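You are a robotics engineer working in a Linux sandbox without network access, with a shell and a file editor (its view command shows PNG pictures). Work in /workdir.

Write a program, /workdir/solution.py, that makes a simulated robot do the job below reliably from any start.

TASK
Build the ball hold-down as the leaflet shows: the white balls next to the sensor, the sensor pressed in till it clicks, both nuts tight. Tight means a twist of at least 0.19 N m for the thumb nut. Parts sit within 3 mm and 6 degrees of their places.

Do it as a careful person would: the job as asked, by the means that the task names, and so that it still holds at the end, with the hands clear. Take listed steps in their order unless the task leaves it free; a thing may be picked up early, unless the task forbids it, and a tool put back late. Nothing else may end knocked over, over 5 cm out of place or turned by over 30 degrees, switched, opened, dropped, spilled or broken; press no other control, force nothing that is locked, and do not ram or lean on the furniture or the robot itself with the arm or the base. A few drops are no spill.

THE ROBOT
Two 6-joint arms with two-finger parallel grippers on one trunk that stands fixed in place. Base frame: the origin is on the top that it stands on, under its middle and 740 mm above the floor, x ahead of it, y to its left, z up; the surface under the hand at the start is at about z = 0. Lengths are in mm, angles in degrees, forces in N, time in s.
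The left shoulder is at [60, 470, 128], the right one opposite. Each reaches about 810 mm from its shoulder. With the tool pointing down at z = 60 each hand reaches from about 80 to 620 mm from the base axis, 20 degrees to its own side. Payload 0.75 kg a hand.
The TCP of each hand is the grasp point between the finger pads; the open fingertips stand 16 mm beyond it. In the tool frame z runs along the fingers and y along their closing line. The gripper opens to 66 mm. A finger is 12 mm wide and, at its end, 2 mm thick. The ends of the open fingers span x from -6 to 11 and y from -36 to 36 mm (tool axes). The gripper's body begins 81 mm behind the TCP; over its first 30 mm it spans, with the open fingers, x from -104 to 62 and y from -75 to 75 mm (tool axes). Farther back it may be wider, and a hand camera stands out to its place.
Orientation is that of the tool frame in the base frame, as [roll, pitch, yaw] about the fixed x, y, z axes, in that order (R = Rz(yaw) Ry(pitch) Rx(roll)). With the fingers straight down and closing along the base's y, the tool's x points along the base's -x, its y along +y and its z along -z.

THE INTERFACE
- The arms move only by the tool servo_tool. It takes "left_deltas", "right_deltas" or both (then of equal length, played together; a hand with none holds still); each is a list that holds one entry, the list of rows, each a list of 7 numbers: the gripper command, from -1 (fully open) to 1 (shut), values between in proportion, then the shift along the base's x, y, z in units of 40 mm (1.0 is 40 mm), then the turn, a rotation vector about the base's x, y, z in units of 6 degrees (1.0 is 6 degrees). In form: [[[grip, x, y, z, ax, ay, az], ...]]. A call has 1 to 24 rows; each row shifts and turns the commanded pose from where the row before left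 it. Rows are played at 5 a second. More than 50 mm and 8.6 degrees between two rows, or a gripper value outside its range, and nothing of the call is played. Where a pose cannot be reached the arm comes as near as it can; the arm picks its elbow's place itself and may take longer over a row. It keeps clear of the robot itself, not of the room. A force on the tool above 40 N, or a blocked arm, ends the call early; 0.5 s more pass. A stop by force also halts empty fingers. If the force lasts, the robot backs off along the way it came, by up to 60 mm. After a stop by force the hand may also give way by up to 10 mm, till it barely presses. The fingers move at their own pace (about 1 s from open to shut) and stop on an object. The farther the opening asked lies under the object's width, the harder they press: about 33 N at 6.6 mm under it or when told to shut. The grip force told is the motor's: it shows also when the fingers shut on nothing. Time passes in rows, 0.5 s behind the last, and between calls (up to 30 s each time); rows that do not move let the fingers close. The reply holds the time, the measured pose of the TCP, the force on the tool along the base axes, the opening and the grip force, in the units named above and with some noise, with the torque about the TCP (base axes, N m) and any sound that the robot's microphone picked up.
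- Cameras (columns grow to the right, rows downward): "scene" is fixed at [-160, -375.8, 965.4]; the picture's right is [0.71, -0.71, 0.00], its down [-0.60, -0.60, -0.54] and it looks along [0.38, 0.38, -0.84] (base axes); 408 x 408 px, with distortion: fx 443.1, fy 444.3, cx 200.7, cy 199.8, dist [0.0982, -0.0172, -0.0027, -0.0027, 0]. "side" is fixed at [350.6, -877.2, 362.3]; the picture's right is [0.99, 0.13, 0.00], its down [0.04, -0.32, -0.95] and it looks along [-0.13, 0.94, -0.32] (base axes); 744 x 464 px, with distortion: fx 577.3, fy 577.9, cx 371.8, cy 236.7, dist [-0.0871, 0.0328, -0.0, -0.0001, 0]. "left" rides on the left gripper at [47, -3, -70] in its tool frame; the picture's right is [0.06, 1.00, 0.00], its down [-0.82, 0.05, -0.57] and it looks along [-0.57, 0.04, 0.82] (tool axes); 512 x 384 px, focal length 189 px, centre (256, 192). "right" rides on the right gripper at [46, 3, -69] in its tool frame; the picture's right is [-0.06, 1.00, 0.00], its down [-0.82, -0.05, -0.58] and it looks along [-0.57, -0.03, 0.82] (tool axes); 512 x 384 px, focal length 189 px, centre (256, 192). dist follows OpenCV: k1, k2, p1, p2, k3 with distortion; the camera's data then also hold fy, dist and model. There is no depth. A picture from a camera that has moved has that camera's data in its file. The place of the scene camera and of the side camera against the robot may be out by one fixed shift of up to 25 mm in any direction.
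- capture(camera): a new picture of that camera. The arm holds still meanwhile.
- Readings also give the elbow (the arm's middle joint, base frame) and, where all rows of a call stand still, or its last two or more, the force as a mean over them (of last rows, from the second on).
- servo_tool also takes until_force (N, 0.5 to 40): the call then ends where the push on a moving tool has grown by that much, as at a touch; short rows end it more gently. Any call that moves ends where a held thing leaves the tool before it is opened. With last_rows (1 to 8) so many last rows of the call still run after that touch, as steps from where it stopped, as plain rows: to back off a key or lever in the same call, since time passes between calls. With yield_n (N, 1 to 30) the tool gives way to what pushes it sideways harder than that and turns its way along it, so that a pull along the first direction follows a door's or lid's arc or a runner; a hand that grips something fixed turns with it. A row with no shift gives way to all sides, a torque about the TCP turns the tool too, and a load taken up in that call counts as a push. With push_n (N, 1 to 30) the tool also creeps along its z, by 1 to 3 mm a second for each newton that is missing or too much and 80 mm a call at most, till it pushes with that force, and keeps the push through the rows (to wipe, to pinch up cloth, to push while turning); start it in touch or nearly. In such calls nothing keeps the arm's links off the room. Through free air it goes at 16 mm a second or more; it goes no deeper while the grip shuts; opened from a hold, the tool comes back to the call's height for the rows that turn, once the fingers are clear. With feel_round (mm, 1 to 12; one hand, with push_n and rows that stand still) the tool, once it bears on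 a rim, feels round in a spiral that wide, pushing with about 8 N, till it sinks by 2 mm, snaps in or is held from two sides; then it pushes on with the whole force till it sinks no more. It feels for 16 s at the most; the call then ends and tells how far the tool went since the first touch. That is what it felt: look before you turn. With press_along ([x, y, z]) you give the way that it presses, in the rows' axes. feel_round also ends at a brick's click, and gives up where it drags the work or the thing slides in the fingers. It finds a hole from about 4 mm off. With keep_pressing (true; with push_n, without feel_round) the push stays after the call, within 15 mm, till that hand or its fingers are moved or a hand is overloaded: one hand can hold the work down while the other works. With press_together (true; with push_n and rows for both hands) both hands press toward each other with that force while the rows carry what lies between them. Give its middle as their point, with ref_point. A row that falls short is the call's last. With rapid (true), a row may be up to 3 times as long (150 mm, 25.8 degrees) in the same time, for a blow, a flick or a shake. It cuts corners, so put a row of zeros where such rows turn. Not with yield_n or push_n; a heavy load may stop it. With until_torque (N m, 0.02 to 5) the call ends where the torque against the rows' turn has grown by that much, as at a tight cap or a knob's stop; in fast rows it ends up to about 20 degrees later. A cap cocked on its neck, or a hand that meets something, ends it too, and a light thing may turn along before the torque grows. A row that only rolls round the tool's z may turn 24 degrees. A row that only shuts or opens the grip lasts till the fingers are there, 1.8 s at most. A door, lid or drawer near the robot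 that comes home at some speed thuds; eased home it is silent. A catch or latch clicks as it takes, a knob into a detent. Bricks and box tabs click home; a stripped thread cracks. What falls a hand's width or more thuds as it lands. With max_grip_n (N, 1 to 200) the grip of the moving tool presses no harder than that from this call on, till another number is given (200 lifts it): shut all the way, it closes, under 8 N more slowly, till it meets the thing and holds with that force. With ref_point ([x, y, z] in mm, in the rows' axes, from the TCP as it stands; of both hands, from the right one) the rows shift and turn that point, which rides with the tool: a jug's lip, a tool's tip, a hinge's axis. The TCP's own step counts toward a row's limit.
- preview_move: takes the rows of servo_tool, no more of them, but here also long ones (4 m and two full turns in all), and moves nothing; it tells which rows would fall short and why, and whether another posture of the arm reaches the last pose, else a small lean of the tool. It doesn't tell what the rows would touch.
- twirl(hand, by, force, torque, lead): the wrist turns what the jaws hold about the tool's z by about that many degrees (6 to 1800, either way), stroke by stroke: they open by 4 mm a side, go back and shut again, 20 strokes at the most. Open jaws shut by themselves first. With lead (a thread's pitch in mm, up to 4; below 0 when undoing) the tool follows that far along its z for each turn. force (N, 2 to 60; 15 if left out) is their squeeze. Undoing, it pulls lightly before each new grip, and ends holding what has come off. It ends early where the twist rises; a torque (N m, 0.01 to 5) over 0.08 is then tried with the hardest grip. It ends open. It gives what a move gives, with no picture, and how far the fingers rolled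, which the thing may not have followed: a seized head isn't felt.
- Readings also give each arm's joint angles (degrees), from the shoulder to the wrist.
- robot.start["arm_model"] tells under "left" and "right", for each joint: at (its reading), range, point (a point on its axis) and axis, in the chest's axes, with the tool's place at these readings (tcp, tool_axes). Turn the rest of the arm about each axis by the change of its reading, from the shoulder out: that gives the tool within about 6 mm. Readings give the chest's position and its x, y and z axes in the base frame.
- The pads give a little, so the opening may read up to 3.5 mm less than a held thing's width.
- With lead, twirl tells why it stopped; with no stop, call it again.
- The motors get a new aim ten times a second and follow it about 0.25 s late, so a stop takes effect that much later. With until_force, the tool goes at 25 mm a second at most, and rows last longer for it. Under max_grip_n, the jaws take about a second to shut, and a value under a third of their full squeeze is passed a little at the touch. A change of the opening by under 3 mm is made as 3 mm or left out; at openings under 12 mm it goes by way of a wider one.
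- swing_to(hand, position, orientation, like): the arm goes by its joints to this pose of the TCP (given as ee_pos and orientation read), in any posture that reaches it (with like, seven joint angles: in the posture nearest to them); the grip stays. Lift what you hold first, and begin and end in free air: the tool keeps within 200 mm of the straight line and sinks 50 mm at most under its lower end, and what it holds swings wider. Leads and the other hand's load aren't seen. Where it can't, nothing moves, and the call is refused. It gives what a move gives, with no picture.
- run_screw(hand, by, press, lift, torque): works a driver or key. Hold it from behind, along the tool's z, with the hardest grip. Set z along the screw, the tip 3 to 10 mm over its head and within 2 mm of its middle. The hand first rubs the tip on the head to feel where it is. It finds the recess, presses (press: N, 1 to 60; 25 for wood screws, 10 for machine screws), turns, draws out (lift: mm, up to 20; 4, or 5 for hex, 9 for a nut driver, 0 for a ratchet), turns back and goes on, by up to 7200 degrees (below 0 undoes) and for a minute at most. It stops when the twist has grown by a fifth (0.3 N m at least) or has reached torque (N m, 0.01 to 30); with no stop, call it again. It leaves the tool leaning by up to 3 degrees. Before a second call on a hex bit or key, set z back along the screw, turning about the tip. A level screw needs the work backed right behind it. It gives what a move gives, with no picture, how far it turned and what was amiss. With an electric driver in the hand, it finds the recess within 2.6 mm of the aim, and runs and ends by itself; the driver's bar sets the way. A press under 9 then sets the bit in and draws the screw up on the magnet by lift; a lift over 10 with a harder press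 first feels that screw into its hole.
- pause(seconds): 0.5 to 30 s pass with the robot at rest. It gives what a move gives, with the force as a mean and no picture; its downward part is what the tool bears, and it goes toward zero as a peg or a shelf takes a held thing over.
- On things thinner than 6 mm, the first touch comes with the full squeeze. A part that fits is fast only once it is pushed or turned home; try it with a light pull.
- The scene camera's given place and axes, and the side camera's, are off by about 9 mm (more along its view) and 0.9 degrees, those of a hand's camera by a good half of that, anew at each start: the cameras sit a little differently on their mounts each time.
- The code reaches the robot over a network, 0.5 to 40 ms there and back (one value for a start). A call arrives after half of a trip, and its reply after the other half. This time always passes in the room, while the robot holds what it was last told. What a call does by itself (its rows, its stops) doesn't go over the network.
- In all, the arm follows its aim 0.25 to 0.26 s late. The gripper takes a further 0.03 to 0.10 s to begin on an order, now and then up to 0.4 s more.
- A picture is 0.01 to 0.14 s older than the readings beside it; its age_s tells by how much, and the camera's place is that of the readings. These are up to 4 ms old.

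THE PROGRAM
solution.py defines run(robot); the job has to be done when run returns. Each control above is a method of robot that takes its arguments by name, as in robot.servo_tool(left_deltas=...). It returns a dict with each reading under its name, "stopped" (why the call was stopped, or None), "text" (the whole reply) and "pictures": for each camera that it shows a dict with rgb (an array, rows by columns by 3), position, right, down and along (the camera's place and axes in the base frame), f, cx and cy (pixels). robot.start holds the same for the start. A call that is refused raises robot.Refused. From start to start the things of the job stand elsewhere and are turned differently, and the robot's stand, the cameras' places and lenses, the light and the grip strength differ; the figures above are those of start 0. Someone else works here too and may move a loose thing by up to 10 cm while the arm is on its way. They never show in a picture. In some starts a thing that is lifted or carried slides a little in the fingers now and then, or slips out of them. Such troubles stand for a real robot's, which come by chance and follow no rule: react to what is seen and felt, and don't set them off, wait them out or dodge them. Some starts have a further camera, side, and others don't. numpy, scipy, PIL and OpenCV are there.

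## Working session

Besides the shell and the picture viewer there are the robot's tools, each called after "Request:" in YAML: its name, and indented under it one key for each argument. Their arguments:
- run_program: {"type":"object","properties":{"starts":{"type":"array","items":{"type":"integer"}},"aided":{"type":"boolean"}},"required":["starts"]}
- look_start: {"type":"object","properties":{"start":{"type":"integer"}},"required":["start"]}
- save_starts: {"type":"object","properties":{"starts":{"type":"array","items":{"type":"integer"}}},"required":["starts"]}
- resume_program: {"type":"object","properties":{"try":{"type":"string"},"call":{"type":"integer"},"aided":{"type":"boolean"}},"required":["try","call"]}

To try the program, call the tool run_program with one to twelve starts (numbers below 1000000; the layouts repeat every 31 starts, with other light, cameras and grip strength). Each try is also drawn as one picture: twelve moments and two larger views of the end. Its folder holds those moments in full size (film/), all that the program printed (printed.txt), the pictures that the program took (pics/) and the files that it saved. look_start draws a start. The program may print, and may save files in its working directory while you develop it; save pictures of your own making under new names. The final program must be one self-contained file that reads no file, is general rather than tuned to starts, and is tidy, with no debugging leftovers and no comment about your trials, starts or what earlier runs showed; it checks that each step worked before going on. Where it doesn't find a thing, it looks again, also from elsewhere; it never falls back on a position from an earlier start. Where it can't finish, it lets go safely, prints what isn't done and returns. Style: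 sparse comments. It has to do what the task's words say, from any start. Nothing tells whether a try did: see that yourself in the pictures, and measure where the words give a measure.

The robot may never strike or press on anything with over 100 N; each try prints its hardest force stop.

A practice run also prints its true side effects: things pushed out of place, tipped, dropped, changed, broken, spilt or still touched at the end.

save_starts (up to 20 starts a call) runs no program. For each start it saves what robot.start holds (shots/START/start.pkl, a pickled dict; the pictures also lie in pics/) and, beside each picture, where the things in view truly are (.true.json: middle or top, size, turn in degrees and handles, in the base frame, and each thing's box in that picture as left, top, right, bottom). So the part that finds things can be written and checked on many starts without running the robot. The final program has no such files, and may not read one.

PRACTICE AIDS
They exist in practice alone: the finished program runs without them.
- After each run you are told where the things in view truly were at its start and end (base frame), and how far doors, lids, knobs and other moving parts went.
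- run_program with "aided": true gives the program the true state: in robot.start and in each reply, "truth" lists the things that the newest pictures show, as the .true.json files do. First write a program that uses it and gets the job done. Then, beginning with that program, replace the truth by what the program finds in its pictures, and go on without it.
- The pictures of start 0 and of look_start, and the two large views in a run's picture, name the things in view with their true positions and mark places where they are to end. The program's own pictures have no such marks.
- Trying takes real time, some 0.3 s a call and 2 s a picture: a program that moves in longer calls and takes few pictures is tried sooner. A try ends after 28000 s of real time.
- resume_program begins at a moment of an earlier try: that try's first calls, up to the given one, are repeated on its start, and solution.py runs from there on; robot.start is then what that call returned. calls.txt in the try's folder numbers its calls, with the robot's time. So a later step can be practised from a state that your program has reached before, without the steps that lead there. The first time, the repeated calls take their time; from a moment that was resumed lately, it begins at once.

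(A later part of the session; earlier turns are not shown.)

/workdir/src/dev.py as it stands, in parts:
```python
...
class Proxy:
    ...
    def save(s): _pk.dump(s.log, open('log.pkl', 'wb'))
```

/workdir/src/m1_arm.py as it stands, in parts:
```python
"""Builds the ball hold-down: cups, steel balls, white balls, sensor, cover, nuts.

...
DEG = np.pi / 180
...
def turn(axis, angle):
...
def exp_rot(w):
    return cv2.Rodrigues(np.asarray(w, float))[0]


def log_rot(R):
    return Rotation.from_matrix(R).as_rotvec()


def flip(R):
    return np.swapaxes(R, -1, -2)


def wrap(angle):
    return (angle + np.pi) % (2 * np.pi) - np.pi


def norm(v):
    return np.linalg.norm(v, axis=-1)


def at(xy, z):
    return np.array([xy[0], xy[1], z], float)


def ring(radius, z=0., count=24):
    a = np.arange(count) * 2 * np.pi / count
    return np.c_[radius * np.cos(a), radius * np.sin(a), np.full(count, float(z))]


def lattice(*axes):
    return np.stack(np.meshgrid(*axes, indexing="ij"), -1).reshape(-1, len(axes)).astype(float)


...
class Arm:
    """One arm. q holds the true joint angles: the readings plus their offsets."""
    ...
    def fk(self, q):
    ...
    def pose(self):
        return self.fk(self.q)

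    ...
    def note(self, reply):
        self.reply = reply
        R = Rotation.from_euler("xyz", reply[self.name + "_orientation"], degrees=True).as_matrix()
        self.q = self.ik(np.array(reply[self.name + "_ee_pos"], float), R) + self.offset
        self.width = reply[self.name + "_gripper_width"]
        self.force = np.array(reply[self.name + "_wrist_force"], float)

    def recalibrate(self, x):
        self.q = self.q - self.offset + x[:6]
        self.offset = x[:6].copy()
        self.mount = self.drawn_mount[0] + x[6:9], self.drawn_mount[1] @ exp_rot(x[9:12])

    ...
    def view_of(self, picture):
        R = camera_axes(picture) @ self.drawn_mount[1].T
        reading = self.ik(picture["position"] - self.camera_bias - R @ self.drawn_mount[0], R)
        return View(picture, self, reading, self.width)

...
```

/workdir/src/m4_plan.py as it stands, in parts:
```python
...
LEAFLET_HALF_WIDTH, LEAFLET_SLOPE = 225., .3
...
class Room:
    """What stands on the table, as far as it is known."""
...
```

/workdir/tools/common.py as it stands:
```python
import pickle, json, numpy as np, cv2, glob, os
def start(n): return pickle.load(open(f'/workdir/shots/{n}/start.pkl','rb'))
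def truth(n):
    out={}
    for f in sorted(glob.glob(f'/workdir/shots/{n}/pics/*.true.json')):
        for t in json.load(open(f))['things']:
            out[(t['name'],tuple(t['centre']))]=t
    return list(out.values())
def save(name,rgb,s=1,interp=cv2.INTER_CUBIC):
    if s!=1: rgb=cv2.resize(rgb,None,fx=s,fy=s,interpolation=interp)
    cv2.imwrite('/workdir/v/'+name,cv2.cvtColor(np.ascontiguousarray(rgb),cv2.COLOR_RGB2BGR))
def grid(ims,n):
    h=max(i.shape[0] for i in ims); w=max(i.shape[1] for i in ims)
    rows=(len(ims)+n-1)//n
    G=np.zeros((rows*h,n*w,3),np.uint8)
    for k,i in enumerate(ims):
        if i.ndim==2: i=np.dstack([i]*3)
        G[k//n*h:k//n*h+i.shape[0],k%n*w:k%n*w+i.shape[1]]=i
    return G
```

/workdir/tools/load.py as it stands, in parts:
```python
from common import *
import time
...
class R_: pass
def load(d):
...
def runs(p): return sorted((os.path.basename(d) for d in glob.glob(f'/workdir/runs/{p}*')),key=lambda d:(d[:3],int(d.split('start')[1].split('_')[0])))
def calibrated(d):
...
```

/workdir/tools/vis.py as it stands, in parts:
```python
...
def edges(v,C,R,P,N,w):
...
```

View /workdir/v/a.png

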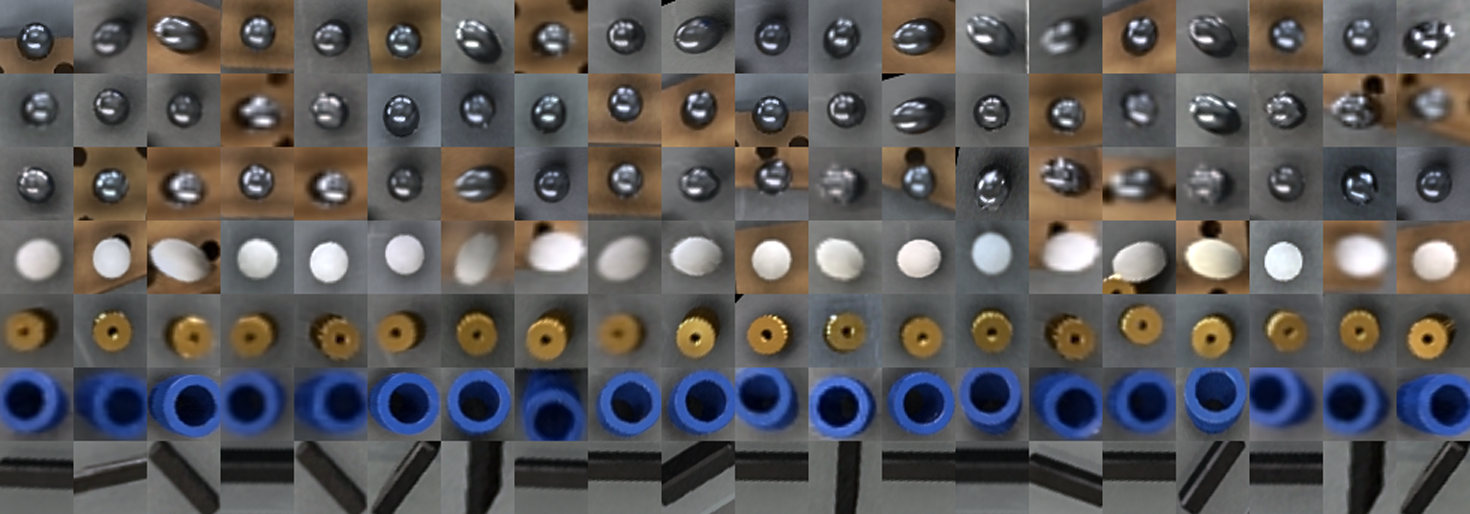

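```bash
cd /workdir/src
cat > m2_view.py <<'E'

# ---------------------------------------------------------------- pictures

FINGER_SHAPE = np.array([[-3, -.5, 17], [10, -.5, 17], [-3, 3.5, 17], [10, 3.5, 17],
                         [-18, 1, -66], [22, 1, -56], [-18, 56, -66], [21, 50, -56]], float)
PIXELS = lattice(np.arange(4, 512, 6), np.arange(4, 384, 6))


@dataclass
class Frame:
    """A place and a yaw on the table."""
    origin: np.ndarray
    yaw: float = 0.

    def world(self, local):
        return self.origin + np.asarray(local, float) @ turn(2, self.yaw).T

    def local(self, world):
        return (world - self.origin) @ turn(2, self.yaw)

    def moved(self, x):
        return Frame(self.origin + [x[0], x[1], 0], self.yaw + x[2])

    def facing(self, yaw):
        return Frame(self.origin, yaw + wrap(2 * (self.yaw - yaw)) / 2)


class View:
    """A picture from a hand's camera, placed by its arm's calibration.

    light is the brightness and warm the lean to red or blue, both against the table's grey.
    """

    def __init__(self, picture, arm, reading):
        self.rgb = np.ascontiguousarray(picture["rgb"])
        self.f = picture["f"]
        self.centre = np.array([picture["cx"], picture["cy"]]) - .5
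        self.arm, self.reading, self.width = arm, reading, arm.width
        self.place()
        spots = PIXELS[self.open_at(PIXELS) & (self.ray(PIXELS)[:, 2] < -.6)].astype(int)
        colours = self.rgb[spots[:, 1], spots[:, 0]] + 1.
        tint = np.log(colours[:, 0] / colours[:, 2])
        greys = colours[abs(tint - np.median(tint)) < .2]
        red, green, blue = cv2.split((self.rgb / np.percentile(greys, 45, axis=0)).astype(np.float32))
        self.light = .3 * red + .59 * green + .11 * blue
        self.warm = (red - blue) / (red + blue + .15)

    def place(self):
        self.tool = p, R = self.arm.fk(self.reading + self.arm.offset)
        self.C, self.R = p + R @ self.arm.mount[0], R @ self.arm.mount[1]
        hidden = np.zeros(self.rgb.shape[:2], np.uint8)
        for side in (-1, 1):
            finger = (FINGER_SHAPE + [0, self.width / 2, 0]) * [1, side, 1]
            outline = self.project(p + finger @ R.T)
            cv2.fillConvexPoly(hidden, cv2.convexHull(outline.astype(np.int32)), 1)
            u = int(np.clip(outline[5, 0], 0, hidden.shape[1]))
            hidden[195:, slice(0, u) if side < 0 else slice(u, None)] = 1
        self.free = cv2.dilate(hidden, np.ones((7, 7), np.uint8)) == 0

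    def project(self, X, camera=None):
        C, R = camera or (self.C, self.R)
        q = (X - C) @ R
        return np.where(q[..., 2:] > 10, self.centre + self.f * q[..., :2] / np.maximum(q[..., 2:], 10), np.nan)

    def ray(self, uv):
        uv = np.asarray(uv, float)
        d = np.concatenate([(uv - self.centre) / self.f, np.ones(uv.shape[:-1] + (1,))], -1) @ self.R.T
        return d / norm(d)[..., None]

    def ground(self, uv, z):
        d = self.ray(uv)
        return self.C + d * (z - self.C[2]) / np.minimum(d[..., 2:], -1e-3)

    def open_at(self, uv):
        u, v = np.moveaxis(np.rint(np.nan_to_num(uv, nan=-1)).astype(int), -1, 0)
        rows, columns = self.free.shape
        inside = (u > 1) & (v > 1) & (u < columns - 2) & (v < rows - 2)
        return inside & self.free[np.clip(v, 0, rows - 1), np.clip(u, 0, columns - 1)]

    def sees(self, X):
        return self.open_at(self.project(X))

    def slant(self, X):
        return norm(X[..., :2] - self.C[:2]) / (self.C[2] - X[..., 2])

    def read(self, image, X):
        return sample(image, np.nan_to_num(self.project(X)))

    def chart(self, image, X):
        """The picture laid on a grid of points, and which of these are in sight."""
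        uv = np.nan_to_num(self.project(X), nan=-9).astype(np.float32)
        return cv2.remap(image, uv[..., 0], uv[..., 1], cv2.INTER_LINEAR), self.open_at(uv)


def grid(x, y, z, step):
    xs, ys = np.arange(*x, step), np.arange(*y, step)
    return lattice(xs, ys, [z]).reshape(len(xs), len(ys), 3)


def sample(image, uv, order=1):
    return map_coordinates(image, [uv[..., 1], uv[..., 0]], order=order, mode="nearest", prefilter=False)


def blur(image, sigma):
    return cv2.GaussianBlur(image, (0, 0), sigma)


def find_edges(image, uv, normals, span):
    """How far along each normal the image falls most steeply, and by how much."""
    s = np.arange(-span - 1, span + 1.01, .25)
    values = sample(image, uv[:, None] + s[:, None] * normals[:, None], 3)
    fall = values[:, :-4] - values[:, 4:]
    rows, best = np.arange(len(uv)), fall.argmax(1)
    k = np.clip(best, 1, fall.shape[1] - 2)
    a, b, c = fall[rows, k - 1], fall[rows, k], fall[rows, k + 1]
    return s[k + 2] + .25 * np.clip(.5 * (a - c) / (a - 2 * b + c - 1e-9), -1, 1), np.where(best == k, b, 0)


def hull_walk(uv):
    """Evenly spaced places round the hull of some points: two corners, the share of each, the normal."""
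    valid = np.flatnonzero(np.isfinite(uv[:, 0]))
    if len(valid) < 3:
        return np.zeros(0, int), np.zeros(0, int), np.zeros((0, 1)), np.zeros((0, 2))
    first = valid[cv2.convexHull(uv[valid].astype(np.float32), returnPoints=False)[:, 0]]
    second = np.roll(first, -1)
    sides = uv[second] - uv[first]
    lengths = norm(sides) + 1e-9
    ends = np.cumsum(lengths)
    marks = np.arange(.5, ends[-1], min(2.5, ends[-1] / 24 + 1e-3))
    k = np.searchsorted(ends, marks)
    normals = sides[k, ::-1] * [1, -1] / lengths[k, None]
    return first[k], second[k], 1 - ((ends[k] - marks) / lengths[k])[:, None], normals


@dataclass
class Fit:
    x: np.ndarray
    spread: np.ndarray
    matched: np.ndarray
    seen: np.ndarray
    total: np.ndarray

    @property
    def support(self):
        return self.matched.sum() / max(self.seen.sum(), 1)

    @property
    def exposure(self):
        return self.seen.sum() / max(self.total.sum(), 1)


def fit_outlines(view, shape, features, prior, spans, usable=None):
    """Fits convex outlines to edges. shape(x) gives each outline's points in the picture, and
    features for each an image that is higher inside it and the least fall that counts as an edge."""
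    prior = np.array(prior, float)
    x = np.zeros(len(prior))
    for span in spans:
        outlines = shape(x)
        nudged = [shape(x + 1e-3 * step) for step in np.diag(prior)]
        gaps, slopes, strong, owner, total = [], [], [], [], []
        for i, (corners, (image, least)) in enumerate(zip(outlines, features)):
            a, b, t, n = hull_walk(corners)
            uv = corners[a] * (1 - t) + corners[b] * t
            keep = view.open_at(uv) & (True if usable is None else usable(uv))
            total.append(len(uv))
            a, b, t, n, uv = a[keep], b[keep], t[keep], n[keep], uv[keep]
            gap, fall = find_edges(image, uv, n, span)
            gaps.append(gap)
            strong.append(fall > least)
            owner.append(np.full(len(uv), i))
            slopes.append(np.array([((o[i][a] * (1 - t) + o[i][b] * t - uv) * n).sum(1) for o in nudged]).T * 1e3)
        gaps, strong, owner = np.concatenate(gaps), np.concatenate(strong), np.concatenate(owner)
        J, step = np.nan_to_num(np.vstack(slopes)), np.zeros(len(x))
        for scale in np.geomspace(span, max(.3, span / 6), 6):
            w = strong / (1 + ((gaps - J @ step) / scale) ** 2) / max(.3, span / 6) ** 2
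            information = J.T * w @ J + np.eye(len(x))
            step = np.linalg.solve(information, J.T @ (w * gaps) - x / prior)
        x = x + step * prior
    matched = strong & (abs(gaps - J @ step) < .8)
    return Fit(x, np.linalg.inv(information) * np.outer(prior, prior), np.bincount(owner, matched, len(total)),
               np.bincount(owner, minlength=len(total)), np.array(total))


def best_match(chart, X, pattern, yaws):
    """The score and frame with which a pattern of weights lies best on a chart."""
    best = 0., None
    for yaw in yaws:
        score = cv2.filter2D(chart, -1, pattern(yaw), borderType=cv2.BORDER_CONSTANT)
        cell = np.unravel_index(score.argmax(), score.shape)
        if score[cell] > best[0]:
            best = score[cell], Frame(X[cell].copy(), yaw)
    return best


def weights(parts):
    size = int(round(np.sqrt(len(parts[0][0]))))
    return sum(mask * weight / mask.sum() for mask, weight in parts).reshape(size, size).astype(np.float32)


def rectangle(half_length, half_width, z=0.):
    t = np.linspace(-1, 1, 9)
    return np.vstack([lattice(t * half_length, [-half_width, half_width], [z]),
                      lattice([-half_length, half_length], t[1:-1] * half_width, [z])])


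# ---------------------------------------------------------------- the carrier and the leaflet

PLATE_TOP, STUD_TOP = 26., 61.
HOLES = lattice([-54, 0, 54], [-27, 27], [0])
STUDS = lattice([-94, 94], [0], [0])
SOCKET = np.array([128., 0., 0.])
PLATE = [rectangle(106, 53)] + [hole + ring(16.1, 0, 48) for hole in HOLES]
CHART_STEP = 4


@lru_cache(maxsize=None)
def plate_pattern(yaw):
    reach = np.arange(-132, 133, CHART_STEP)
    X = lattice(reach, reach, [0]) @ turn(2, yaw)
    beyond = np.maximum(abs(X[:, 0]) - 106, abs(X[:, 1]) - 53)
    hole = norm(X[:, None] - HOLES).min(1)
    return weights([((beyond < -2) & (hole > 21), 1.), ((hole < 16) & (hole > 11), -.4),
                    ((beyond > 2) & (beyond < 12), -.6)])


def spot_plate(view):
    """Searches a picture for the carrier. Gives a score and a rough frame, either way round."""
    X = grid((-20, 600), (-420, 420), PLATE_TOP, CHART_STEP)
    light, seen = view.chart(blur(view.light, 1), X)
    seen &= view.slant(X) < 1.6
    return best_match(np.clip(np.log(light + .05), -.1, .35) * seen, X, plate_pattern, np.arange(0, 180, 4) * DEG)


def plate_sighting(view, carrier):
    """The camera's pose against the empty carrier, with the weight that it deserves."""
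    C, R = carrier.local(view.C), turn(2, -carrier.yaw) @ view.R

    def camera(x):
        axes = R @ exp_rot(x[3:])
        return axes @ R.T @ C + x[:3], axes

    fit = fit_outlines(view, lambda x: [view.project(part, camera(x)) for part in PLATE],
                       [(view.light, .06)] + [(-view.light, .06)] * 6, [20] * 3 + [.1] * 3, (7, 4, 2.5, 1.5))
    if fit.support < .7 or fit.exposure < .35 or fit.matched[1:].sum() < 60:
        return None
    spread = fit.spread + np.diag([.35] * 3 + [.002] * 3) ** 2
    return view, *camera(fit.x), np.linalg.cholesky(np.linalg.inv(spread))


def toward_bracket(carrier, views):
    """The carrier's frame, turned so that its x points to the black bracket."""
    patch = lattice([114, 120, 136, 142], [-13, 13], [0])
    shades = []
    for frame in (carrier, carrier.moved([0, 0, np.pi])):
        seen = [np.median(v.read(v.light, frame.world(patch))) for v in views if v.sees(frame.world(patch)).all()]
        shades.append(np.median(seen) if seen else .65)
    return carrier.moved([0, 0, np.pi * (shades[1] < shades[0])])


def calibrate(arms, sightings, carrier):
    """Fits the joints' offsets, the cameras' mounts and the carrier's place. Gives each sighting's misfit."""
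    prior = np.r_[np.tile([1.2 * DEG] + [.6 * DEG] * 2 + [2 * DEG] * 3 + [5] * 3 + [.4 * DEG] * 3, len(arms)), 50, 50, .2]
    C, R, weight = (np.array([s[i] for s in sightings]) for i in (1, 2, 3))
    readings = np.array([s[0].reading for s in sightings])

    def misfit(x):
        x = x * prior
        frame, error = carrier.moved(x[-3:]), np.zeros((len(sightings), 6))
        for arm, y in zip(arms, x[:-3].reshape(-1, 12)):
            own = np.array([s[0].arm is arm for s in sightings])
            if own.any():
                p, T = arm.fk(readings[own] + y[:6])
                axes = turn(2, -frame.yaw) @ T @ arm.drawn_mount[1] @ exp_rot(y[9:])
                place = frame.local(p + T @ (arm.drawn_mount[0] + y[6:9]))
                error[own] = np.c_[place - np.einsum("nij,nj->ni", axes @ flip(R[own]), C[own]),
                                   log_rot(flip(R[own]) @ axes)]
        return np.einsum("nij,ni->nj", weight, error)

    x = least_squares(lambda x: np.r_[misfit(x).ravel(), x], np.zeros(len(prior))).x
    x = least_squares(lambda x: np.r_[misfit(x).ravel(), x], x, loss="soft_l1", f_scale=1.5, max_nfev=15).x
    for arm, y in zip(arms, (x * prior)[:-3].reshape(-1, 12)):
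        arm.recalibrate(y)
    return carrier.moved((x * prior)[-3:]), np.sqrt((misfit(x) ** 2).mean(1))


def leaflet_pattern(yaw):
    reach = np.arange(-264, 265, CHART_STEP)
    x, y, _ = (lattice(reach, reach, [0]) @ turn(2, yaw)).T
    y = abs(y)
    return weights([((x > 0) & (x < 24) & (y < 210), 1.), ((x < 0) & (x > -24) & (y < 210), -.85),
                    ((x > 0) & (x < 24) & (y > 215) & (y < 260), -.15)])


def spot_leaflet(views, carrier):
    """The middle and yaw of the leaflet's foot."""
    X = grid((330, 720), (-440, 440), 0, CHART_STEP)
    white, count = np.zeros(X.shape[:2], np.float32), np.zeros(X.shape[:2], np.float32)
    aside = (abs(carrier.local(X)[..., :2]) > [125, 72]).any(-1)
    for view in views:
        light, seen = view.chart(view.light, X)
        seen &= aside & (view.slant(X) < 2.2)
        white += seen * np.clip((light - 1.25) / .2, -1, 1)
        count += seen
    return best_match(white / np.maximum(count, 1), X, leaflet_pattern, np.arange(-24, 25, 2) * DEG)[1]

E
sed -i 's/return View(picture, self, reading, self.width)/return View(picture, self, reading)/' m1_arm.py
rm /workdir/v/cal_008*; cd ../tools; cat > t.py <<'E'
from load import *
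ims=[]
for d in runs('008'):
    t=time.time(); r0=load(d); l0=spot_leaflet(r0.views[:10],r0.carrier); r=calibrated(d); l=spot_leaflet(r.views,r.found); print('   ',l0.origin,round(l0.yaw/DEG),l.origin,round(l.yaw/DEG),round(time.time()-t,1),wrap(toward_bracket(r.found,r.views).yaw-r.carrier.yaw)/DEG)
    if len(ims)<6:
      for v in (r.views[4],r.views[8]):
        im=v.rgb.copy(); P=l.world([[0,-215,0],[0,215,0]]+[[.3*z,s*215,z] for s in(-1,1) for z in range(0,320,20)]); uv=v.project(P)
        for u in uv:
            if np.isfinite(u[0]): cv2.circle(im,tuple(u.astype(int)),2,(255,0,0),-1)
        ims.append(im[:260])
save('a.png',grid(ims,2))
E
python t.py
```

```text
008_start0 [0.6 2.3 1.  1.1 1.7 1.6 1.  1.5 1.9 1.5 1.1 1.  1.4 0.9 1.4 0.9 1.2 1.9 1.5 3.9 1.3 2.1 1.5] [-0.31  3.4   0.  ]
    [510. -36.   0.] 2 [530. -36.   0.] 0 5.3 0.4481697559527448
008_start2 [0.6 2.  0.9 1.9 1.3 0.8 0.4 0.3 0.5 0.9 0.2 0.6 0.9 0.6 1.  1.4 1.3 0.7 1.1 3.  2.4] [ 2.77 -3.79  0.  ]
    [450. -72.   0.] -4 [466. -84.   0.] 0 5.4 -0.7959981667686735
008_start5 [1.4 1.3 1.1 0.5 1.2 1.2 2.2 1.3 1.3 1.2 1.  1.5 1.8 0.8 1.8 0.8 1.3 1.  3.6 0.8 1.2 1.2] [2.52 4.15 0.  ]
    [ 558. -140.    0.] -6 [530. -64.   0.] -4 5.5 0.5270998645024179
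008_start6 [1.1 1.  5.  0.9 1.3 2.5 3.  1.1 1.4 2.2 2.  2.2 0.8 0.9 1.6 0.9 1.6 1.6 2.1 1.4 2.2 1.4 1.4 1.3] [0.99 0.69 0.  ]
    [558. -12.   0.] 4 [538. -24.   0.] 0 5.7 -0.35157257004716247
008_start12 [3.7 2.5 3.4 5.4 1.3 1.9 1.7 2.2 1.3 1.9 0.8 1.8 1.1 2.1 1.4 5.9 3.4 3.4 2.3] [-1.04  4.74  0.  ]
    [498.  -4.   0.] 4 [494.   8.   0.] 0 5.4 0.5013264730038186
008_start14 [1.1 1.7 2.3 1.3 0.5 0.3 0.9 1.2 0.9 1.4 0.7 1.7 1.  0.9 3.3 1.8 3.  0.9 0.7 1.8] [2.61 0.03 0.  ]
    [530.  64.   0.] 6 [534.  40.   0.] 2 4.9 0.24799357453261164
008_start20 [1.5 2.4 1.2 1.  0.7 1.8 0.7 0.9 1.7 1.1 1.  1.  0.6 1.5 1.9 1.6 2.4 1.2 0.8 0.5 1.6] [4.11 0.12 0.  ]
    [502. -16.   0.] 4 [510. -20.   0.] 4 3.9 -0.23887620209345578
008_start21 [1.7 1.7 2.4 1.9 1.7 2.8 2.  1.4 1.3 1.9 1.3 1.3 1.2 1.1 1.4 0.8 1.3 0.9 1.3 2.5 1.  1.3 1.2 2.2] [ 2.62 -0.24  0.  ]
    [554. -64.   0.] 0 [538. -76.   0.] 8 4.9 -0.07508789566362097
008_start24 [0.8 0.9 0.3 0.6 0.7 0.3 0.6 0.8 0.8 0.6 0.9 1.4 0.5 0.8 0.5 1.1 0.3 1.3 0.5 0.9 0.3 0.7] [ 1.75 -1.82  0.  ]
    [454. 168.   0.] -8 [454. 104.   0.] -6 4.7 -0.23153268862892964
008_start25 [0.5 0.2 2.5 3.2 1.3 1.2 1.3 2.3 2.1 1.9 1.4 2.3 1.3 0.9 1.2 0.5 0.6 0.8] [2.57 2.12 0.  ]
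    [ 434. -136.    0.] 0 [446. -80.   0.] 0 4.6 0.49852839305185426
008_start26 [0.6 1.7 1.  1.1 0.7 1.5 1.5 1.2 6.5 1.  1.  0.9 1.2 0.7 0.9 1.3 1.2 0.8 1.4] [0.02 4.49 0.  ]
    [ 530. -104.    0.] 0 [514. -68.   0.] 0 4.0 0.8277311195234479
008_start27 [0.9 1.5 0.7 0.3 1.4 3.8 2.3 1.6 1.5 0.8 1.6 1.6 2.  2.1 1.8 0.8 0.7 3.3 0.9 0.9 1.  1.5] [-4.38  2.05  0.  ]
    [518.  32.   0.] 0 [534.  20.   0.] 0 3.9 -0.2433947683658<string>:271: RuntimeWarning: invalid value encountered in cast
Traceback (most recent call last):
  File "/workdir/tools/t.py", line 11, in <module>
    save('a.png',grid(ims,2))
                 ~~~~^^^^^^^
TypeError: grid() missing 2 required positional arguments: 'z' and 'step'
```

View /workdir/v/a.png

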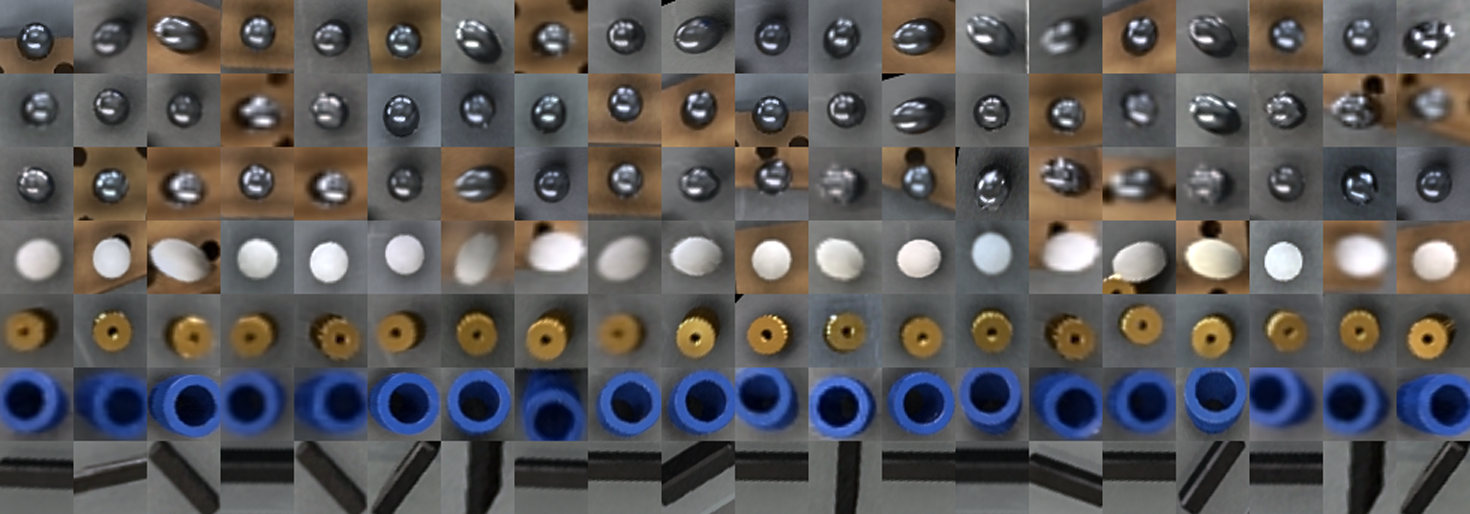

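```bash
cd /workdir/tools; sed -i 's/^from common import \*$/from common import *\ntile=grid/' load.py; cat > t.py <<'E'
from load import *
ims=[]
for d in ['008_start5','008_start21','008_start24']:
    r=calibrated(d); l=spot_leaflet(r.views,r.found)
    for v in (r.views[4],r.views[8]):
        im=v.rgb.copy(); P=l.world([[0,y,0] for y in range(-200,201,40)]+[[.3*z,s*215,z] for s in(-1,1) for z in range(0,320,20)]); uv=v.project(P)
        for u in uv:
            if np.isfinite(u[0]): cv2.circle(im,tuple(u.astype(int)),2,(255,0,0),-1)
        ims.append(im)
save('a.png',tile(ims,3),.85)
E
python t.py
```

```text
(no output)
```

View /workdir/v/a.png

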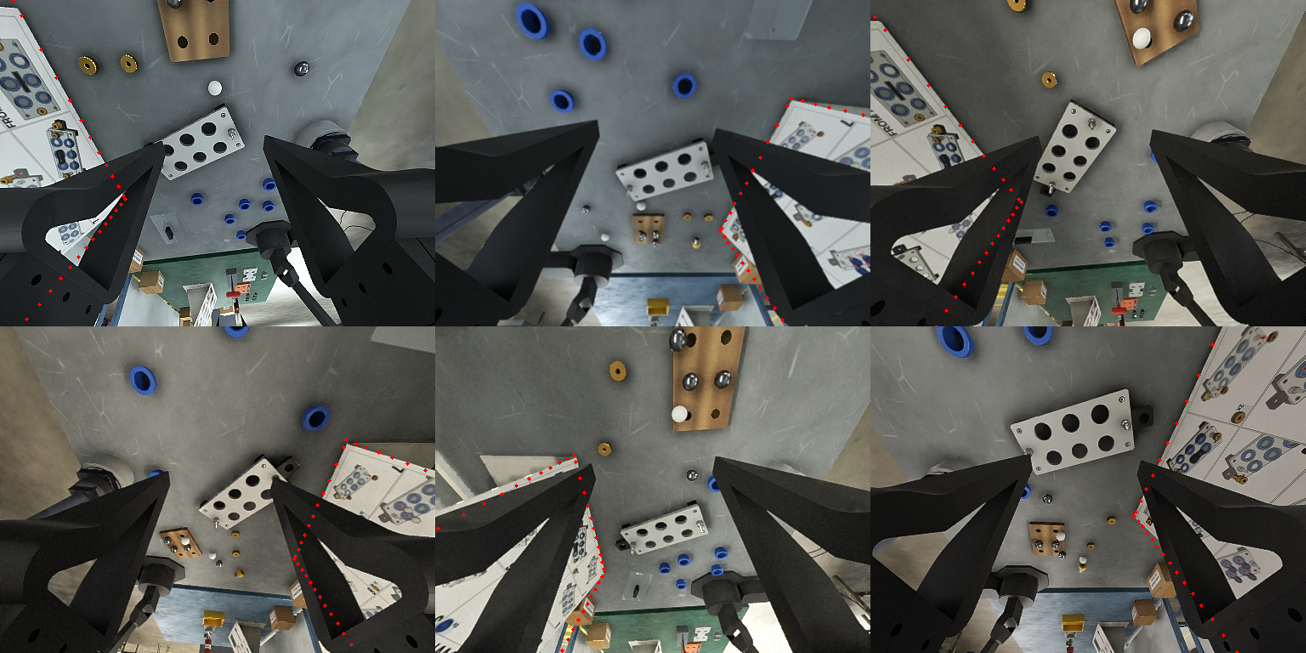

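```bash
cd /workdir/src
python - <<'E'
s=open('m2_view.py').read()
s=s.replace("np.rint(np.nan_to_num(uv, nan=-1)).astype(int)","np.rint(np.nan_to_num(uv, nan=-1).clip(-1, 9999)).astype(int)")
open('m2_view.py','w').write(s)
E
cat > m3_parts.py <<'E'

# ---------------------------------------------------------------- the parts

BALL_RADIUS = 12.5
BALLS = ("steel", "white")
NEEDED = {"cup": 6, "steel": 4, "white": 2, "sensor": 1, "cover": 1, "nut": 2}


def drum(radius, bottom, top):
    return np.vstack([ring(radius, bottom, 48), ring(radius, top, 48)])


# Outlines in each part's own frame: z up as it is built in, the origin where it is gripped.
CUP = np.vstack([drum(20, -5, 5), ring(15.5, -17, 48)])
NUT = drum(13, -7, 7)
SENSOR_BODY, SENSOR_NOSE = drum(13, -11, 11), drum(9, -27, -11)
HANDLE = lattice([-30, 30], [-6, 6], [-12, 12])
PANE = rectangle(106, 42, -12)
HEIGHT = {"cup": 17., "nut": 7., "sensor": 27., "cover": 15., "steel": BALL_RADIUS, "white": BALL_RADIUS}
LYING = turn(1, -np.pi / 2)


@dataclass(eq=False)
class Thing:
    """A part with its pose. A sensor that lies has its nose along its yaw."""
    kind: str
    p: np.ndarray
    R: np.ndarray
    score: float = 0.

    @property
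    def upright(self):
        return self.R[2, 2] > .9

    def world(self, local):
        return self.p + np.asarray(local, float) @ self.R.T

    def posts(self):
        if self.kind == "cover":
            return [(p, 9, p[2] + 12) for p in self.world(lattice([-24, -12, 0, 12, 24], [0], [0]))]
        if self.kind == "sensor" and not self.upright:
            return [(self.p, 16, 26), (self.world([0, 0, -19]), 12, 22)]
        radius, above = {"cup": (20, 5), "nut": (13, 7), "sensor": (13, 11)}.get(self.kind, (12.5, 12.5))
        return [(self.p, radius, self.p[2] + above)]


def outline_of(view, kind, p, R):
    if kind in BALLS:
        d = p - view.C
        shrink = BALL_RADIUS ** 2 / (d @ d)
        across = np.linalg.svd(d[None])[2][[1, 2, 0]]
        return [view.project(p - shrink * d + ring(BALL_RADIUS * np.sqrt(1 - shrink), 0, 48) @ across)]
    shape = {"cup": CUP, "nut": NUT, "sensor": SENSOR_BODY, "cover": HANDLE}[kind]
    return [view.project(p + shape @ R.T)]


def feature_of(view, kind):
    """An image that stands out on this kind of part, and the least fall at its edge."""
    if kind == "cup":
        return -view.warm, .06
    if kind in ("nut", "sensor"):
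        return view.warm, .06
    if kind == "white":
        return view.light, .1
    if kind == "steel":
        return -np.minimum(view.light, 1.1) - view.warm, .04
    return -view.light, .08


def fit_standing(view, thing, spans=(4, 2.5, 1.5), height=.01):
    """The thing with its place on the table fitted to the picture, and the fit."""
    def posed(x):
        return thing.p + x[:3], turn(2, x[3]) @ thing.R

    fit = fit_outlines(view, lambda x: outline_of(view, thing.kind, *posed(x)), [feature_of(view, thing.kind)],
                       [6, 6, height, .3], spans)
    return Thing(thing.kind, *posed(fit.x), fit.support), fit


def peaks(chart, X, least, apart):
    top = (chart > least) & (chart == cv2.dilate(chart, np.ones((apart, apart), np.uint8)))
    return X[top][np.argsort(-chart[top])]


def disc(radius, step):
    r = np.arange(-int(radius / step), int(radius / step) + 1) * step
    return (np.hypot(r[:, None], r) <= radius).astype(np.uint8)


def facing_ring(view, p, radius):
    across = np.linalg.svd((p - view.C)[None])[2][[1, 2, 0]]
    return p + ring(radius, 0, 24) @ across


def looks_like(view, thing):
    """Checks the colours inside a fitted outline."""
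    def round_it(image, *radii):
        return np.concatenate([view.read(image, facing_ring(view, thing.p, r)) for r in radii])

    light, warm = round_it(view.light, 4, 7, 9), round_it(view.warm, 4, 7, 9)
    if thing.kind == "cup":
        return np.percentile(view.read(view.warm, thing.world(ring(16.5, 5))), 75) < -.2
    if thing.kind == "white":
        outside = np.median(round_it(view.light, 16))
        return np.percentile(light, 15) > 1.25 * outside and abs(np.median(warm)) < .13
    if thing.kind == "steel":
        rim, outside = np.percentile(round_it(view.light, 9.5, 10.5), 35), np.median(round_it(view.light, 17))
        gleam = round_it(view.light, 0, 1.5, 3, 4.5, 6).max()
        return .2 < rim < .85 * outside and gleam > 1.5 * rim and abs(np.median(warm)) < .13 and light.mean() < 1.3
    if thing.kind == "nut":
        face = view.read(view.light, thing.world(ring(8, 7)))
        return np.percentile(warm, 25) > .2 and view.read(view.light, thing.world(ring(1, 7))).min() < .85 * np.median(face)
    if thing.kind == "sensor":
        return np.percentile(warm, 25) > .45 and np.median(light) > 1.05
    return np.median(round_it(view.light, 0, 3)) < .55 and abs(np.median(round_it(view.warm, 0, 3))) < .15


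def sensor_guesses(view, p):
    """A yellow body at p: standing, or lying with the nose where the picture is not bare table."""
    rough = blur(abs(view.light - cv2.medianBlur(np.clip(view.light * 90, 0, 255).astype(np.uint8), 31) / np.float32(90)), 1)
    rough *= view.warm < .25
    nose = lattice([-5, 0, 5], [-6, -3, 0, 3, 6], [-24, -21, -18, -15])
    lying = [Thing("sensor", p, turn(2, yaw) @ LYING) for yaw in np.arange(0, 360, 10) * DEG]
    best = max(lying, key=lambda thing: view.read(rough, thing.world(nose)).mean())
    return [best, Thing("sensor", view.ground(view.project(p), HEIGHT["sensor"]), np.eye(3))]


def guesses(view, usable):
    """Rough poses of what might be parts, and points on the tray."""
    step, reach = 2., min(1.25 * view.C[2], 420)
    X = grid(view.C[0] + [-reach, reach] * np.ones(2), view.C[1] + [-reach, reach] * np.ones(2), 13, step)
    (light, seen), (warm, _) = view.chart(view.light, X), view.chart(view.warm, X)
    seen &= (view.slant(X) < 1.25) & usable(X)

    def spread(chart, size):
        return blur((chart * seen).astype(np.float32), size / step) / (blur(seen.astype(np.float32), size / step) + .02)

    def at_height(p, z):
        return view.ground(view.project(p), z)

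    found = [Thing("cup", at_height(p, 17), np.eye(3)) for p in peaks(spread(warm < -.22, 12) * seen, X, .35, 11)]
    found += [Thing("white", p, np.eye(3)) for p in
              peaks((spread(light * (abs(warm) < .15), 6) - spread(light, 20)) * seen, X, .2, 9)]
    gleam = (spread(light, 1.5) - spread(light, 6)) * (spread(np.minimum(light, 1), 7) < .95 * spread(np.minimum(light, 1.2), 25))
    found += [Thing("steel", p, np.eye(3)) for p in peaks(gleam * seen * (abs(spread(warm, 3)) < .15), X, .05, 5)]

    brown = cv2.morphologyEx(((warm > .2) & seen).astype(np.uint8), cv2.MORPH_CLOSE, disc(4, step))
    tray = cv2.morphologyEx(brown, cv2.MORPH_OPEN, disc(21, step)) > 0
    for p in peaks((spread(warm, 7) - .7 * spread(warm, 22)) * seen, X, .12, 7):
        found += [Thing("nut", at_height(p, 7), np.eye(3))]
        if view.read(view.warm, facing_ring(view, p, 5)).mean() > .45:
            found += sensor_guesses(view, p)

    dark = cv2.morphologyEx(((light < .55) & (abs(warm) < .2) & seen).astype(np.uint8), cv2.MORPH_OPEN, disc(3, step))
    count, labels = cv2.connectedComponents(dark)
    for points in (X[labels == i][:, :2] for i in range(1, count)):
        if 450 < len(points) * step ** 2 < 3200:
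            middle, sides, angle = cv2.minAreaRect(points.astype(np.float32))
            if 50 < max(sides) < 100:
                found.append(Thing("cover", at_height(at(middle, 13), 15), turn(2, (angle + 90 * (sides[1] > sides[0])) * DEG)))
    return found, X[::3, ::3][(warm > .15)[::3, ::3] & (cv2.dilate(tray.astype(np.uint8), disc(8, step)) > 0)[::3, ::3]]


def detect(view, usable):
    """The loose parts in a picture, and points on the tray."""
    rough, tray = guesses(view, usable)
    things = []
    for guess in rough:
        thing, fit = fit_standing(view, guess, (6, 4, 2.5, 1.5))
        if fit.exposure > .6 and fit.support > .6 and looks_like(view, thing):
            things.append(thing)
    kept = []
    for thing in sorted(things, key=lambda t: t.score + (t.kind == "sensor"), reverse=True):
        apart = [norm(view.ground(view.project(X), thing.p[2]) - thing.p) for k in kept
                 for X in ([k.p, k.world([0, 0, -19])] if k.kind == "sensor" else [k.p])]
        if min(apart, default=99) > 16:
            kept.append(thing)
    return kept, tray

E
cat >> m4_plan.py <<'E'
    def open_table(self, view):
        """A test for the places where this view can show loose parts."""
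        def usable(X):
            C, local = self.leaflet.local(view.C), self.leaflet.local(X)
            ahead, behind = LEAFLET_SLOPE * C[2] - C[0], local[..., 0] - LEAFLET_SLOPE * local[..., 2] + 8
            share = ahead / np.maximum(ahead + behind, 1)
            screened = (behind > 0) & (abs(C[1] + share * (local[..., 1] - C[1])) < LEAFLET_HALF_WIDTH)
            x, y, _ = np.moveaxis(self.carrier.local(view.C + (X - view.C) * (view.C[2] - PLATE_TOP) / (view.C[2] - X[..., 2:])), -1, 0)
            covered = ((abs(x) < 110) & (abs(y) < 57)) | ((abs(x - 128) < 22) & (abs(y) < 22))
            bases = np.min([norm(X[..., :2] - [60, y]) - 75 for y in (-470, 470)] + [norm(X[..., :2]) - 58], axis=0)
            on_table = (X[..., 0] > -110) & (X[..., 0] < 680) & (abs(X[..., 1]) < 640)
            return on_table & ~screened & ~covered & (bases > 0)
        return usable

E
cd ../tools; cat > det.py <<'E'
from load import *
import collections,sys
NM={'ball cup':'cup','steel ball':'steel','nylon ball':'white','thumb nut':'nut','ball cover':'cover'}
st=collections.defaultdict(lambda:[0,0,0]); miss=[];fp=[]; err=collections.defaultdict(list); T=0;N=0; never=[]
def crop(v,c,txt):
    im,_=v.chart(v.rgb,grid((c[0]-36,c[0]+36),(c[1]-36,c[1]+36),c[2],1)); im=np.clip(im*1.2,0,255).astype(np.uint8); cv2.putText(im,txt,(0,9),0,.33,(255,0,0)); return im
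for d in runs('008'):
    r=calibrated(d); room=Room(); room.carrier=toward_bracket(r.found,r.views); room.leaflet=spot_leaflet(r.views,r.found); sh=r.found.origin-r.carrier.origin
    tr=[(NM[t['name']],np.array(t['centre'])+sh) for t in r.truth if t['name'] in NM]; hit=np.zeros(len(tr)); sens=[]
    for k,v in enumerate(r.views):
        if k<2: continue
        t=time.time(); us=room.open_table(v); th,tray=detect(v,us); T+=time.time()-t; N+=1; used=set()
        for i,(kind,c) in enumerate(tr):
            m=[(norm((v.ground(v.project(x.p),c[2]+(6 if kind=='cup' else 0))-c)[:2]),j) for j,x in enumerate(th) if x.kind==kind]; e,j=min(m,default=(99,0))
            if e<13: used.add(j); st[kind][0]+=1; err[kind].append(e); hit[i]+=k<10
            elif v.sees(c+ring(18 if kind!='cover' else 32)).all() and v.slant(c)<1.1 and us(c): st[kind][1]+=1; miss.append(crop(v,c,f'{kind[:2]}{d[9:]}/{k}'))
        for j,x in enumerate(th):
            if j not in used:
                if x.kind=='sensor' and x.p[1]<-250: st['sensor'][0]+=1; sens.append((x.p.round().astype(int).tolist(),round(np.arctan2(-x.R[1,2],-x.R[0,2])/DEG),round(float(x.score),2)))
                else: st[x.kind][2]+=1; fp.append(crop(v,x.p,f'{x.kind[:2]}{d[9:]}/{k}'))
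    print(d,[tr[i] for i in np.flatnonzero(hit==0)],sens)
print(dict(st),T/N,{k:np.percentile(v,[50,95]) for k,v in err.items()})
save('a.png',tile(miss[:60]+[np.zeros((72,72,3),np.uint8)]*(-len(miss[:60])%20+0)+fp[:60],20))
E
python det.py
```

```text
008_start0 [] [([373, -373, 13], 97, 0.78)]
008_start2 [('nut', array([ 421.77, -234.79,    7.  ]))] [([382, -366, 13], 28, 0.61)]
008_start5 [('cover', array([463.52, 345.15,  14.  ])), ('nut', array([ 453.52, -197.85,    7.  ]))] []
008_start6 [('cover', array([506.99, 381.69,  14.  ])), ('nut', array([ 421.99, -218.31,    7.  ])), ('nut', array([ 483.99, -266.31,    7.  ]))] [([367, -349, 13], -46, 0.76), ([371, -350, 13], -50, 0.62)]
008_start12 [('nut', array([ 442.96, -163.26,    7.  ]))] [([390, -399, 13], -120, 0.62), ([386, -399, 13], -123, 0.68)]
008_start14 [('nut', array([ 466.61, -177.97,    7.  ]))] []
008_start20 [('nut', array([453.11, -61.88,   7.  ])), ('nut', array([ 417.11, -125.88,    7.  ]))] [([370, -299, 13], -2, 0.75), ([369, -302, 13], 19, 0.71), ([370, -299, 13], 9, 0.65)]
008_start21 [] []
008_start24 [] []
008_start25 [] [([353, -253, 13], 173, 0.62)]
008_start26 [] [([464, -319, 13], 24, 0.68), ([461, -320, 13], 30, 0.68)]
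008_start27 [('nut', array([ 430.62, -101.95,    7.  ]))] [([310, -353, 13], 145, 0.73)]
{'steel': [244, 5, 12], 'white': [143, 3, 0], 'nut': [37, 73, 0], 'sensor': [13, 0, 0], 'cup': [352, 10, 0], 'cover': [15, 4, 0]} 0.3813070329752835 {'steel': array([2.01, 5.45]), 'white': array([1.87, 4.82]), 'nut': array([3.05, 6.47]), 'cup': array([1.87, 4.  ]), 'cover': array([2.36, 5.75])}<string>:271: RuntimeWarning: invalid value encountered in cast
```

View /workdir/v/a.png

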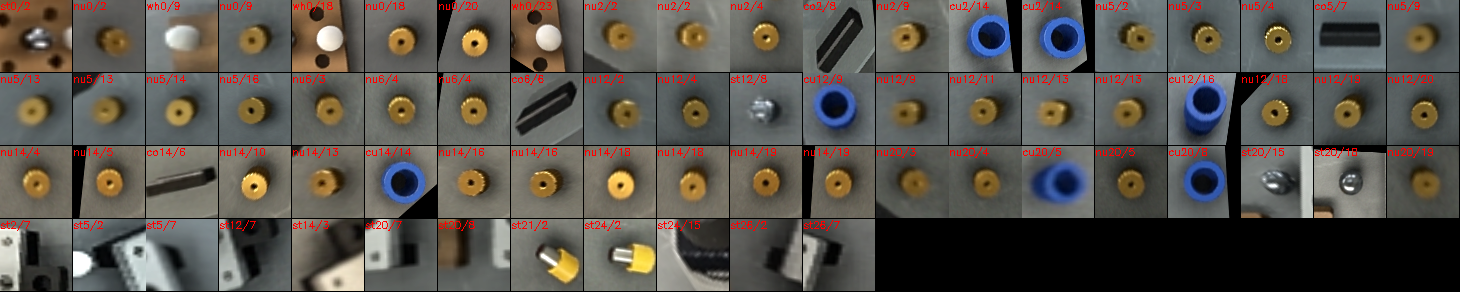

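```bash
cd /workdir/tools; cat >> load.py <<'E'
def old005():
    L=pickle.load(open('/workdir/runs/005_start0/log.pkl','rb')); r=R_(); r.start=start(0); r.arms={h:Arm(r,h) for h in('left','right')}; V={}; S=[]
    r.carrier=Frame(np.array([332,59.5,26.]),-90*DEG)
    for e in L:
        if e['kind']=='cap' and e['h'] in r.arms:
            a=r.arms[e['h']]; a.note(e['r']); v=V[e['n']]=a.view_of(e['pictures'][e['h']]); sc,fr=spot_plate(v); si=fr and plate_sighting(v,fr.facing(r.carrier.yaw))
            if si: S.append(si)
    r.found,mis=calibrate(list(r.arms.values()),S,r.carrier)
    for v in V.values(): v.place()
    r.V=V; return r
def overlay(v,outl,c,half=45,s=4,img=None):
    u=v.project(c); x0,y0=int(u[0])-half,int(u[1])-half
    im=v.rgb if img is None else np.dstack([np.clip(img,0,255).astype(np.uint8)]*3)
    im=cv2.warpAffine(im,np.array([[s,0,-x0*s],[0,s,-y0*s]],float),(2*half*s,2*half*s),flags=cv2.INTER_CUBIC); im=np.clip(im*1.25,0,255).astype(np.uint8)
    for o in outl:
        a,b,t,n=hull_walk(o)
        for p in ((o[a]*(1-t)+o[b]*t)-[x0,y0])*s: cv2.circle(im,(int(round(p[0])),int(round(p[1]))),1,(255,0,0),-1)
    return im
E
cat > t.py <<'E'
from load import *
r=old005(); ims=[]
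def multi(kind,ns,p0,R0,shape,prior,names):
    # joint dimension fit, each view with its own xy shift
    for n in ns:
        v=r.V[n]; th,f0=fit_standing(v,Thing(kind,np.array(p0,float),R0),(10,6,4,2.5,1.5))
        sh=lambda x:[v.project(th.p+x[:3]+shape(x[4:])@(turn(2,x[3])@th.R).T)]
        f=fit_outlines(v,sh,[feature_of(v,kind)],[3,3,.01,.2]+prior,(4,2.5,1.5,1.5)); print(kind,n,th.p,round(f0.support,2),names,f.x[4:],round(f.support,2),round(norm(v.C-th.p)))
        ims.append(overlay(v,outline_of(v,kind,th.p,th.R)+([v.project(th.world(SENSOR_NOSE))] if kind=='sensor' else []),th.p,42,3))
multi('nut',[82,86,66],[401,-284,7],np.eye(3),lambda y:drum(13+y[0],-7,7+y[1]),[2,2],'r,top')
multi('sensor',[66,70,74,78],[373,-373,13],turn(2,97*DEG)@LYING,lambda y:drum(13+y[0],-11-y[1],11+y[1]),[2,3],'r,halflen')
multi('cup',[50,54],[395,256,17],np.eye(3),lambda y:np.vstack([drum(20+y[0],-5+y[1],5),ring(15.5+y[2],-17,48)]),[2,2,2],'r,fl,rb')
multi('cover',[35,38,42],[373,412,15],turn(2,-35*DEG),lambda y:lattice([-30-y[0],30+y[0]],[-6-y[1],6+y[1]],[-12,12]),[4,2],'l,w')
save('a.png',tile(ims,6))
E
python t.py
```

```text
nut 82 [ 405.46 -281.28    7.  ] 0.53 r,top [ 0.36 -7.45] 0.84 131
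nut 86 [ 413.12 -278.52    7.  ] 0.5 r,top [ 0.3  -2.83] 0.89 150
nut 66 [ 409.04 -278.53    7.  ] 0.54 r,top [-0.17 -4.15] 0.95 185
sensor 66 [ 375.35 -374.16   13.  ] 0.68 r,halflen [ 0.02 -0.67] 0.82 141
sensor 70 [ 375.48 -374.77   13.  ] 0.62 r,halflen [ 0.03 -0.76] 0.75 140
sensor 74 [ 379.48 -374.15   13.  ] 0.52 r,halflen [ 0.8  -1.75] 0.67 151
sensor 78 [ 374.61 -373.54   13.  ] 0.53 r,halflen [-0.26 -1.93] 0.61 152
cup 50 [396.   260.24  17.  ] 0.87 r,fl,rb [0.28 1.86 0.  ] 0.94 135
cup 54 [397.67 259.98  17.  ] 0.7 r,fl,rb [-0.39 -0.35 -0.98] 0.84 146
cover 35 [373.69 415.79  15.  ] 0.74 l,w [-0.69  0.06] 0.8 221
cover 38 [374.62 415.57  15.  ] 0.66 l,w [-1.31  0.88] 0.85 178
cover 42 [373.47 416.23  15.  ] 0.85 l,w [-0.56  0.04] 0.95 170
```

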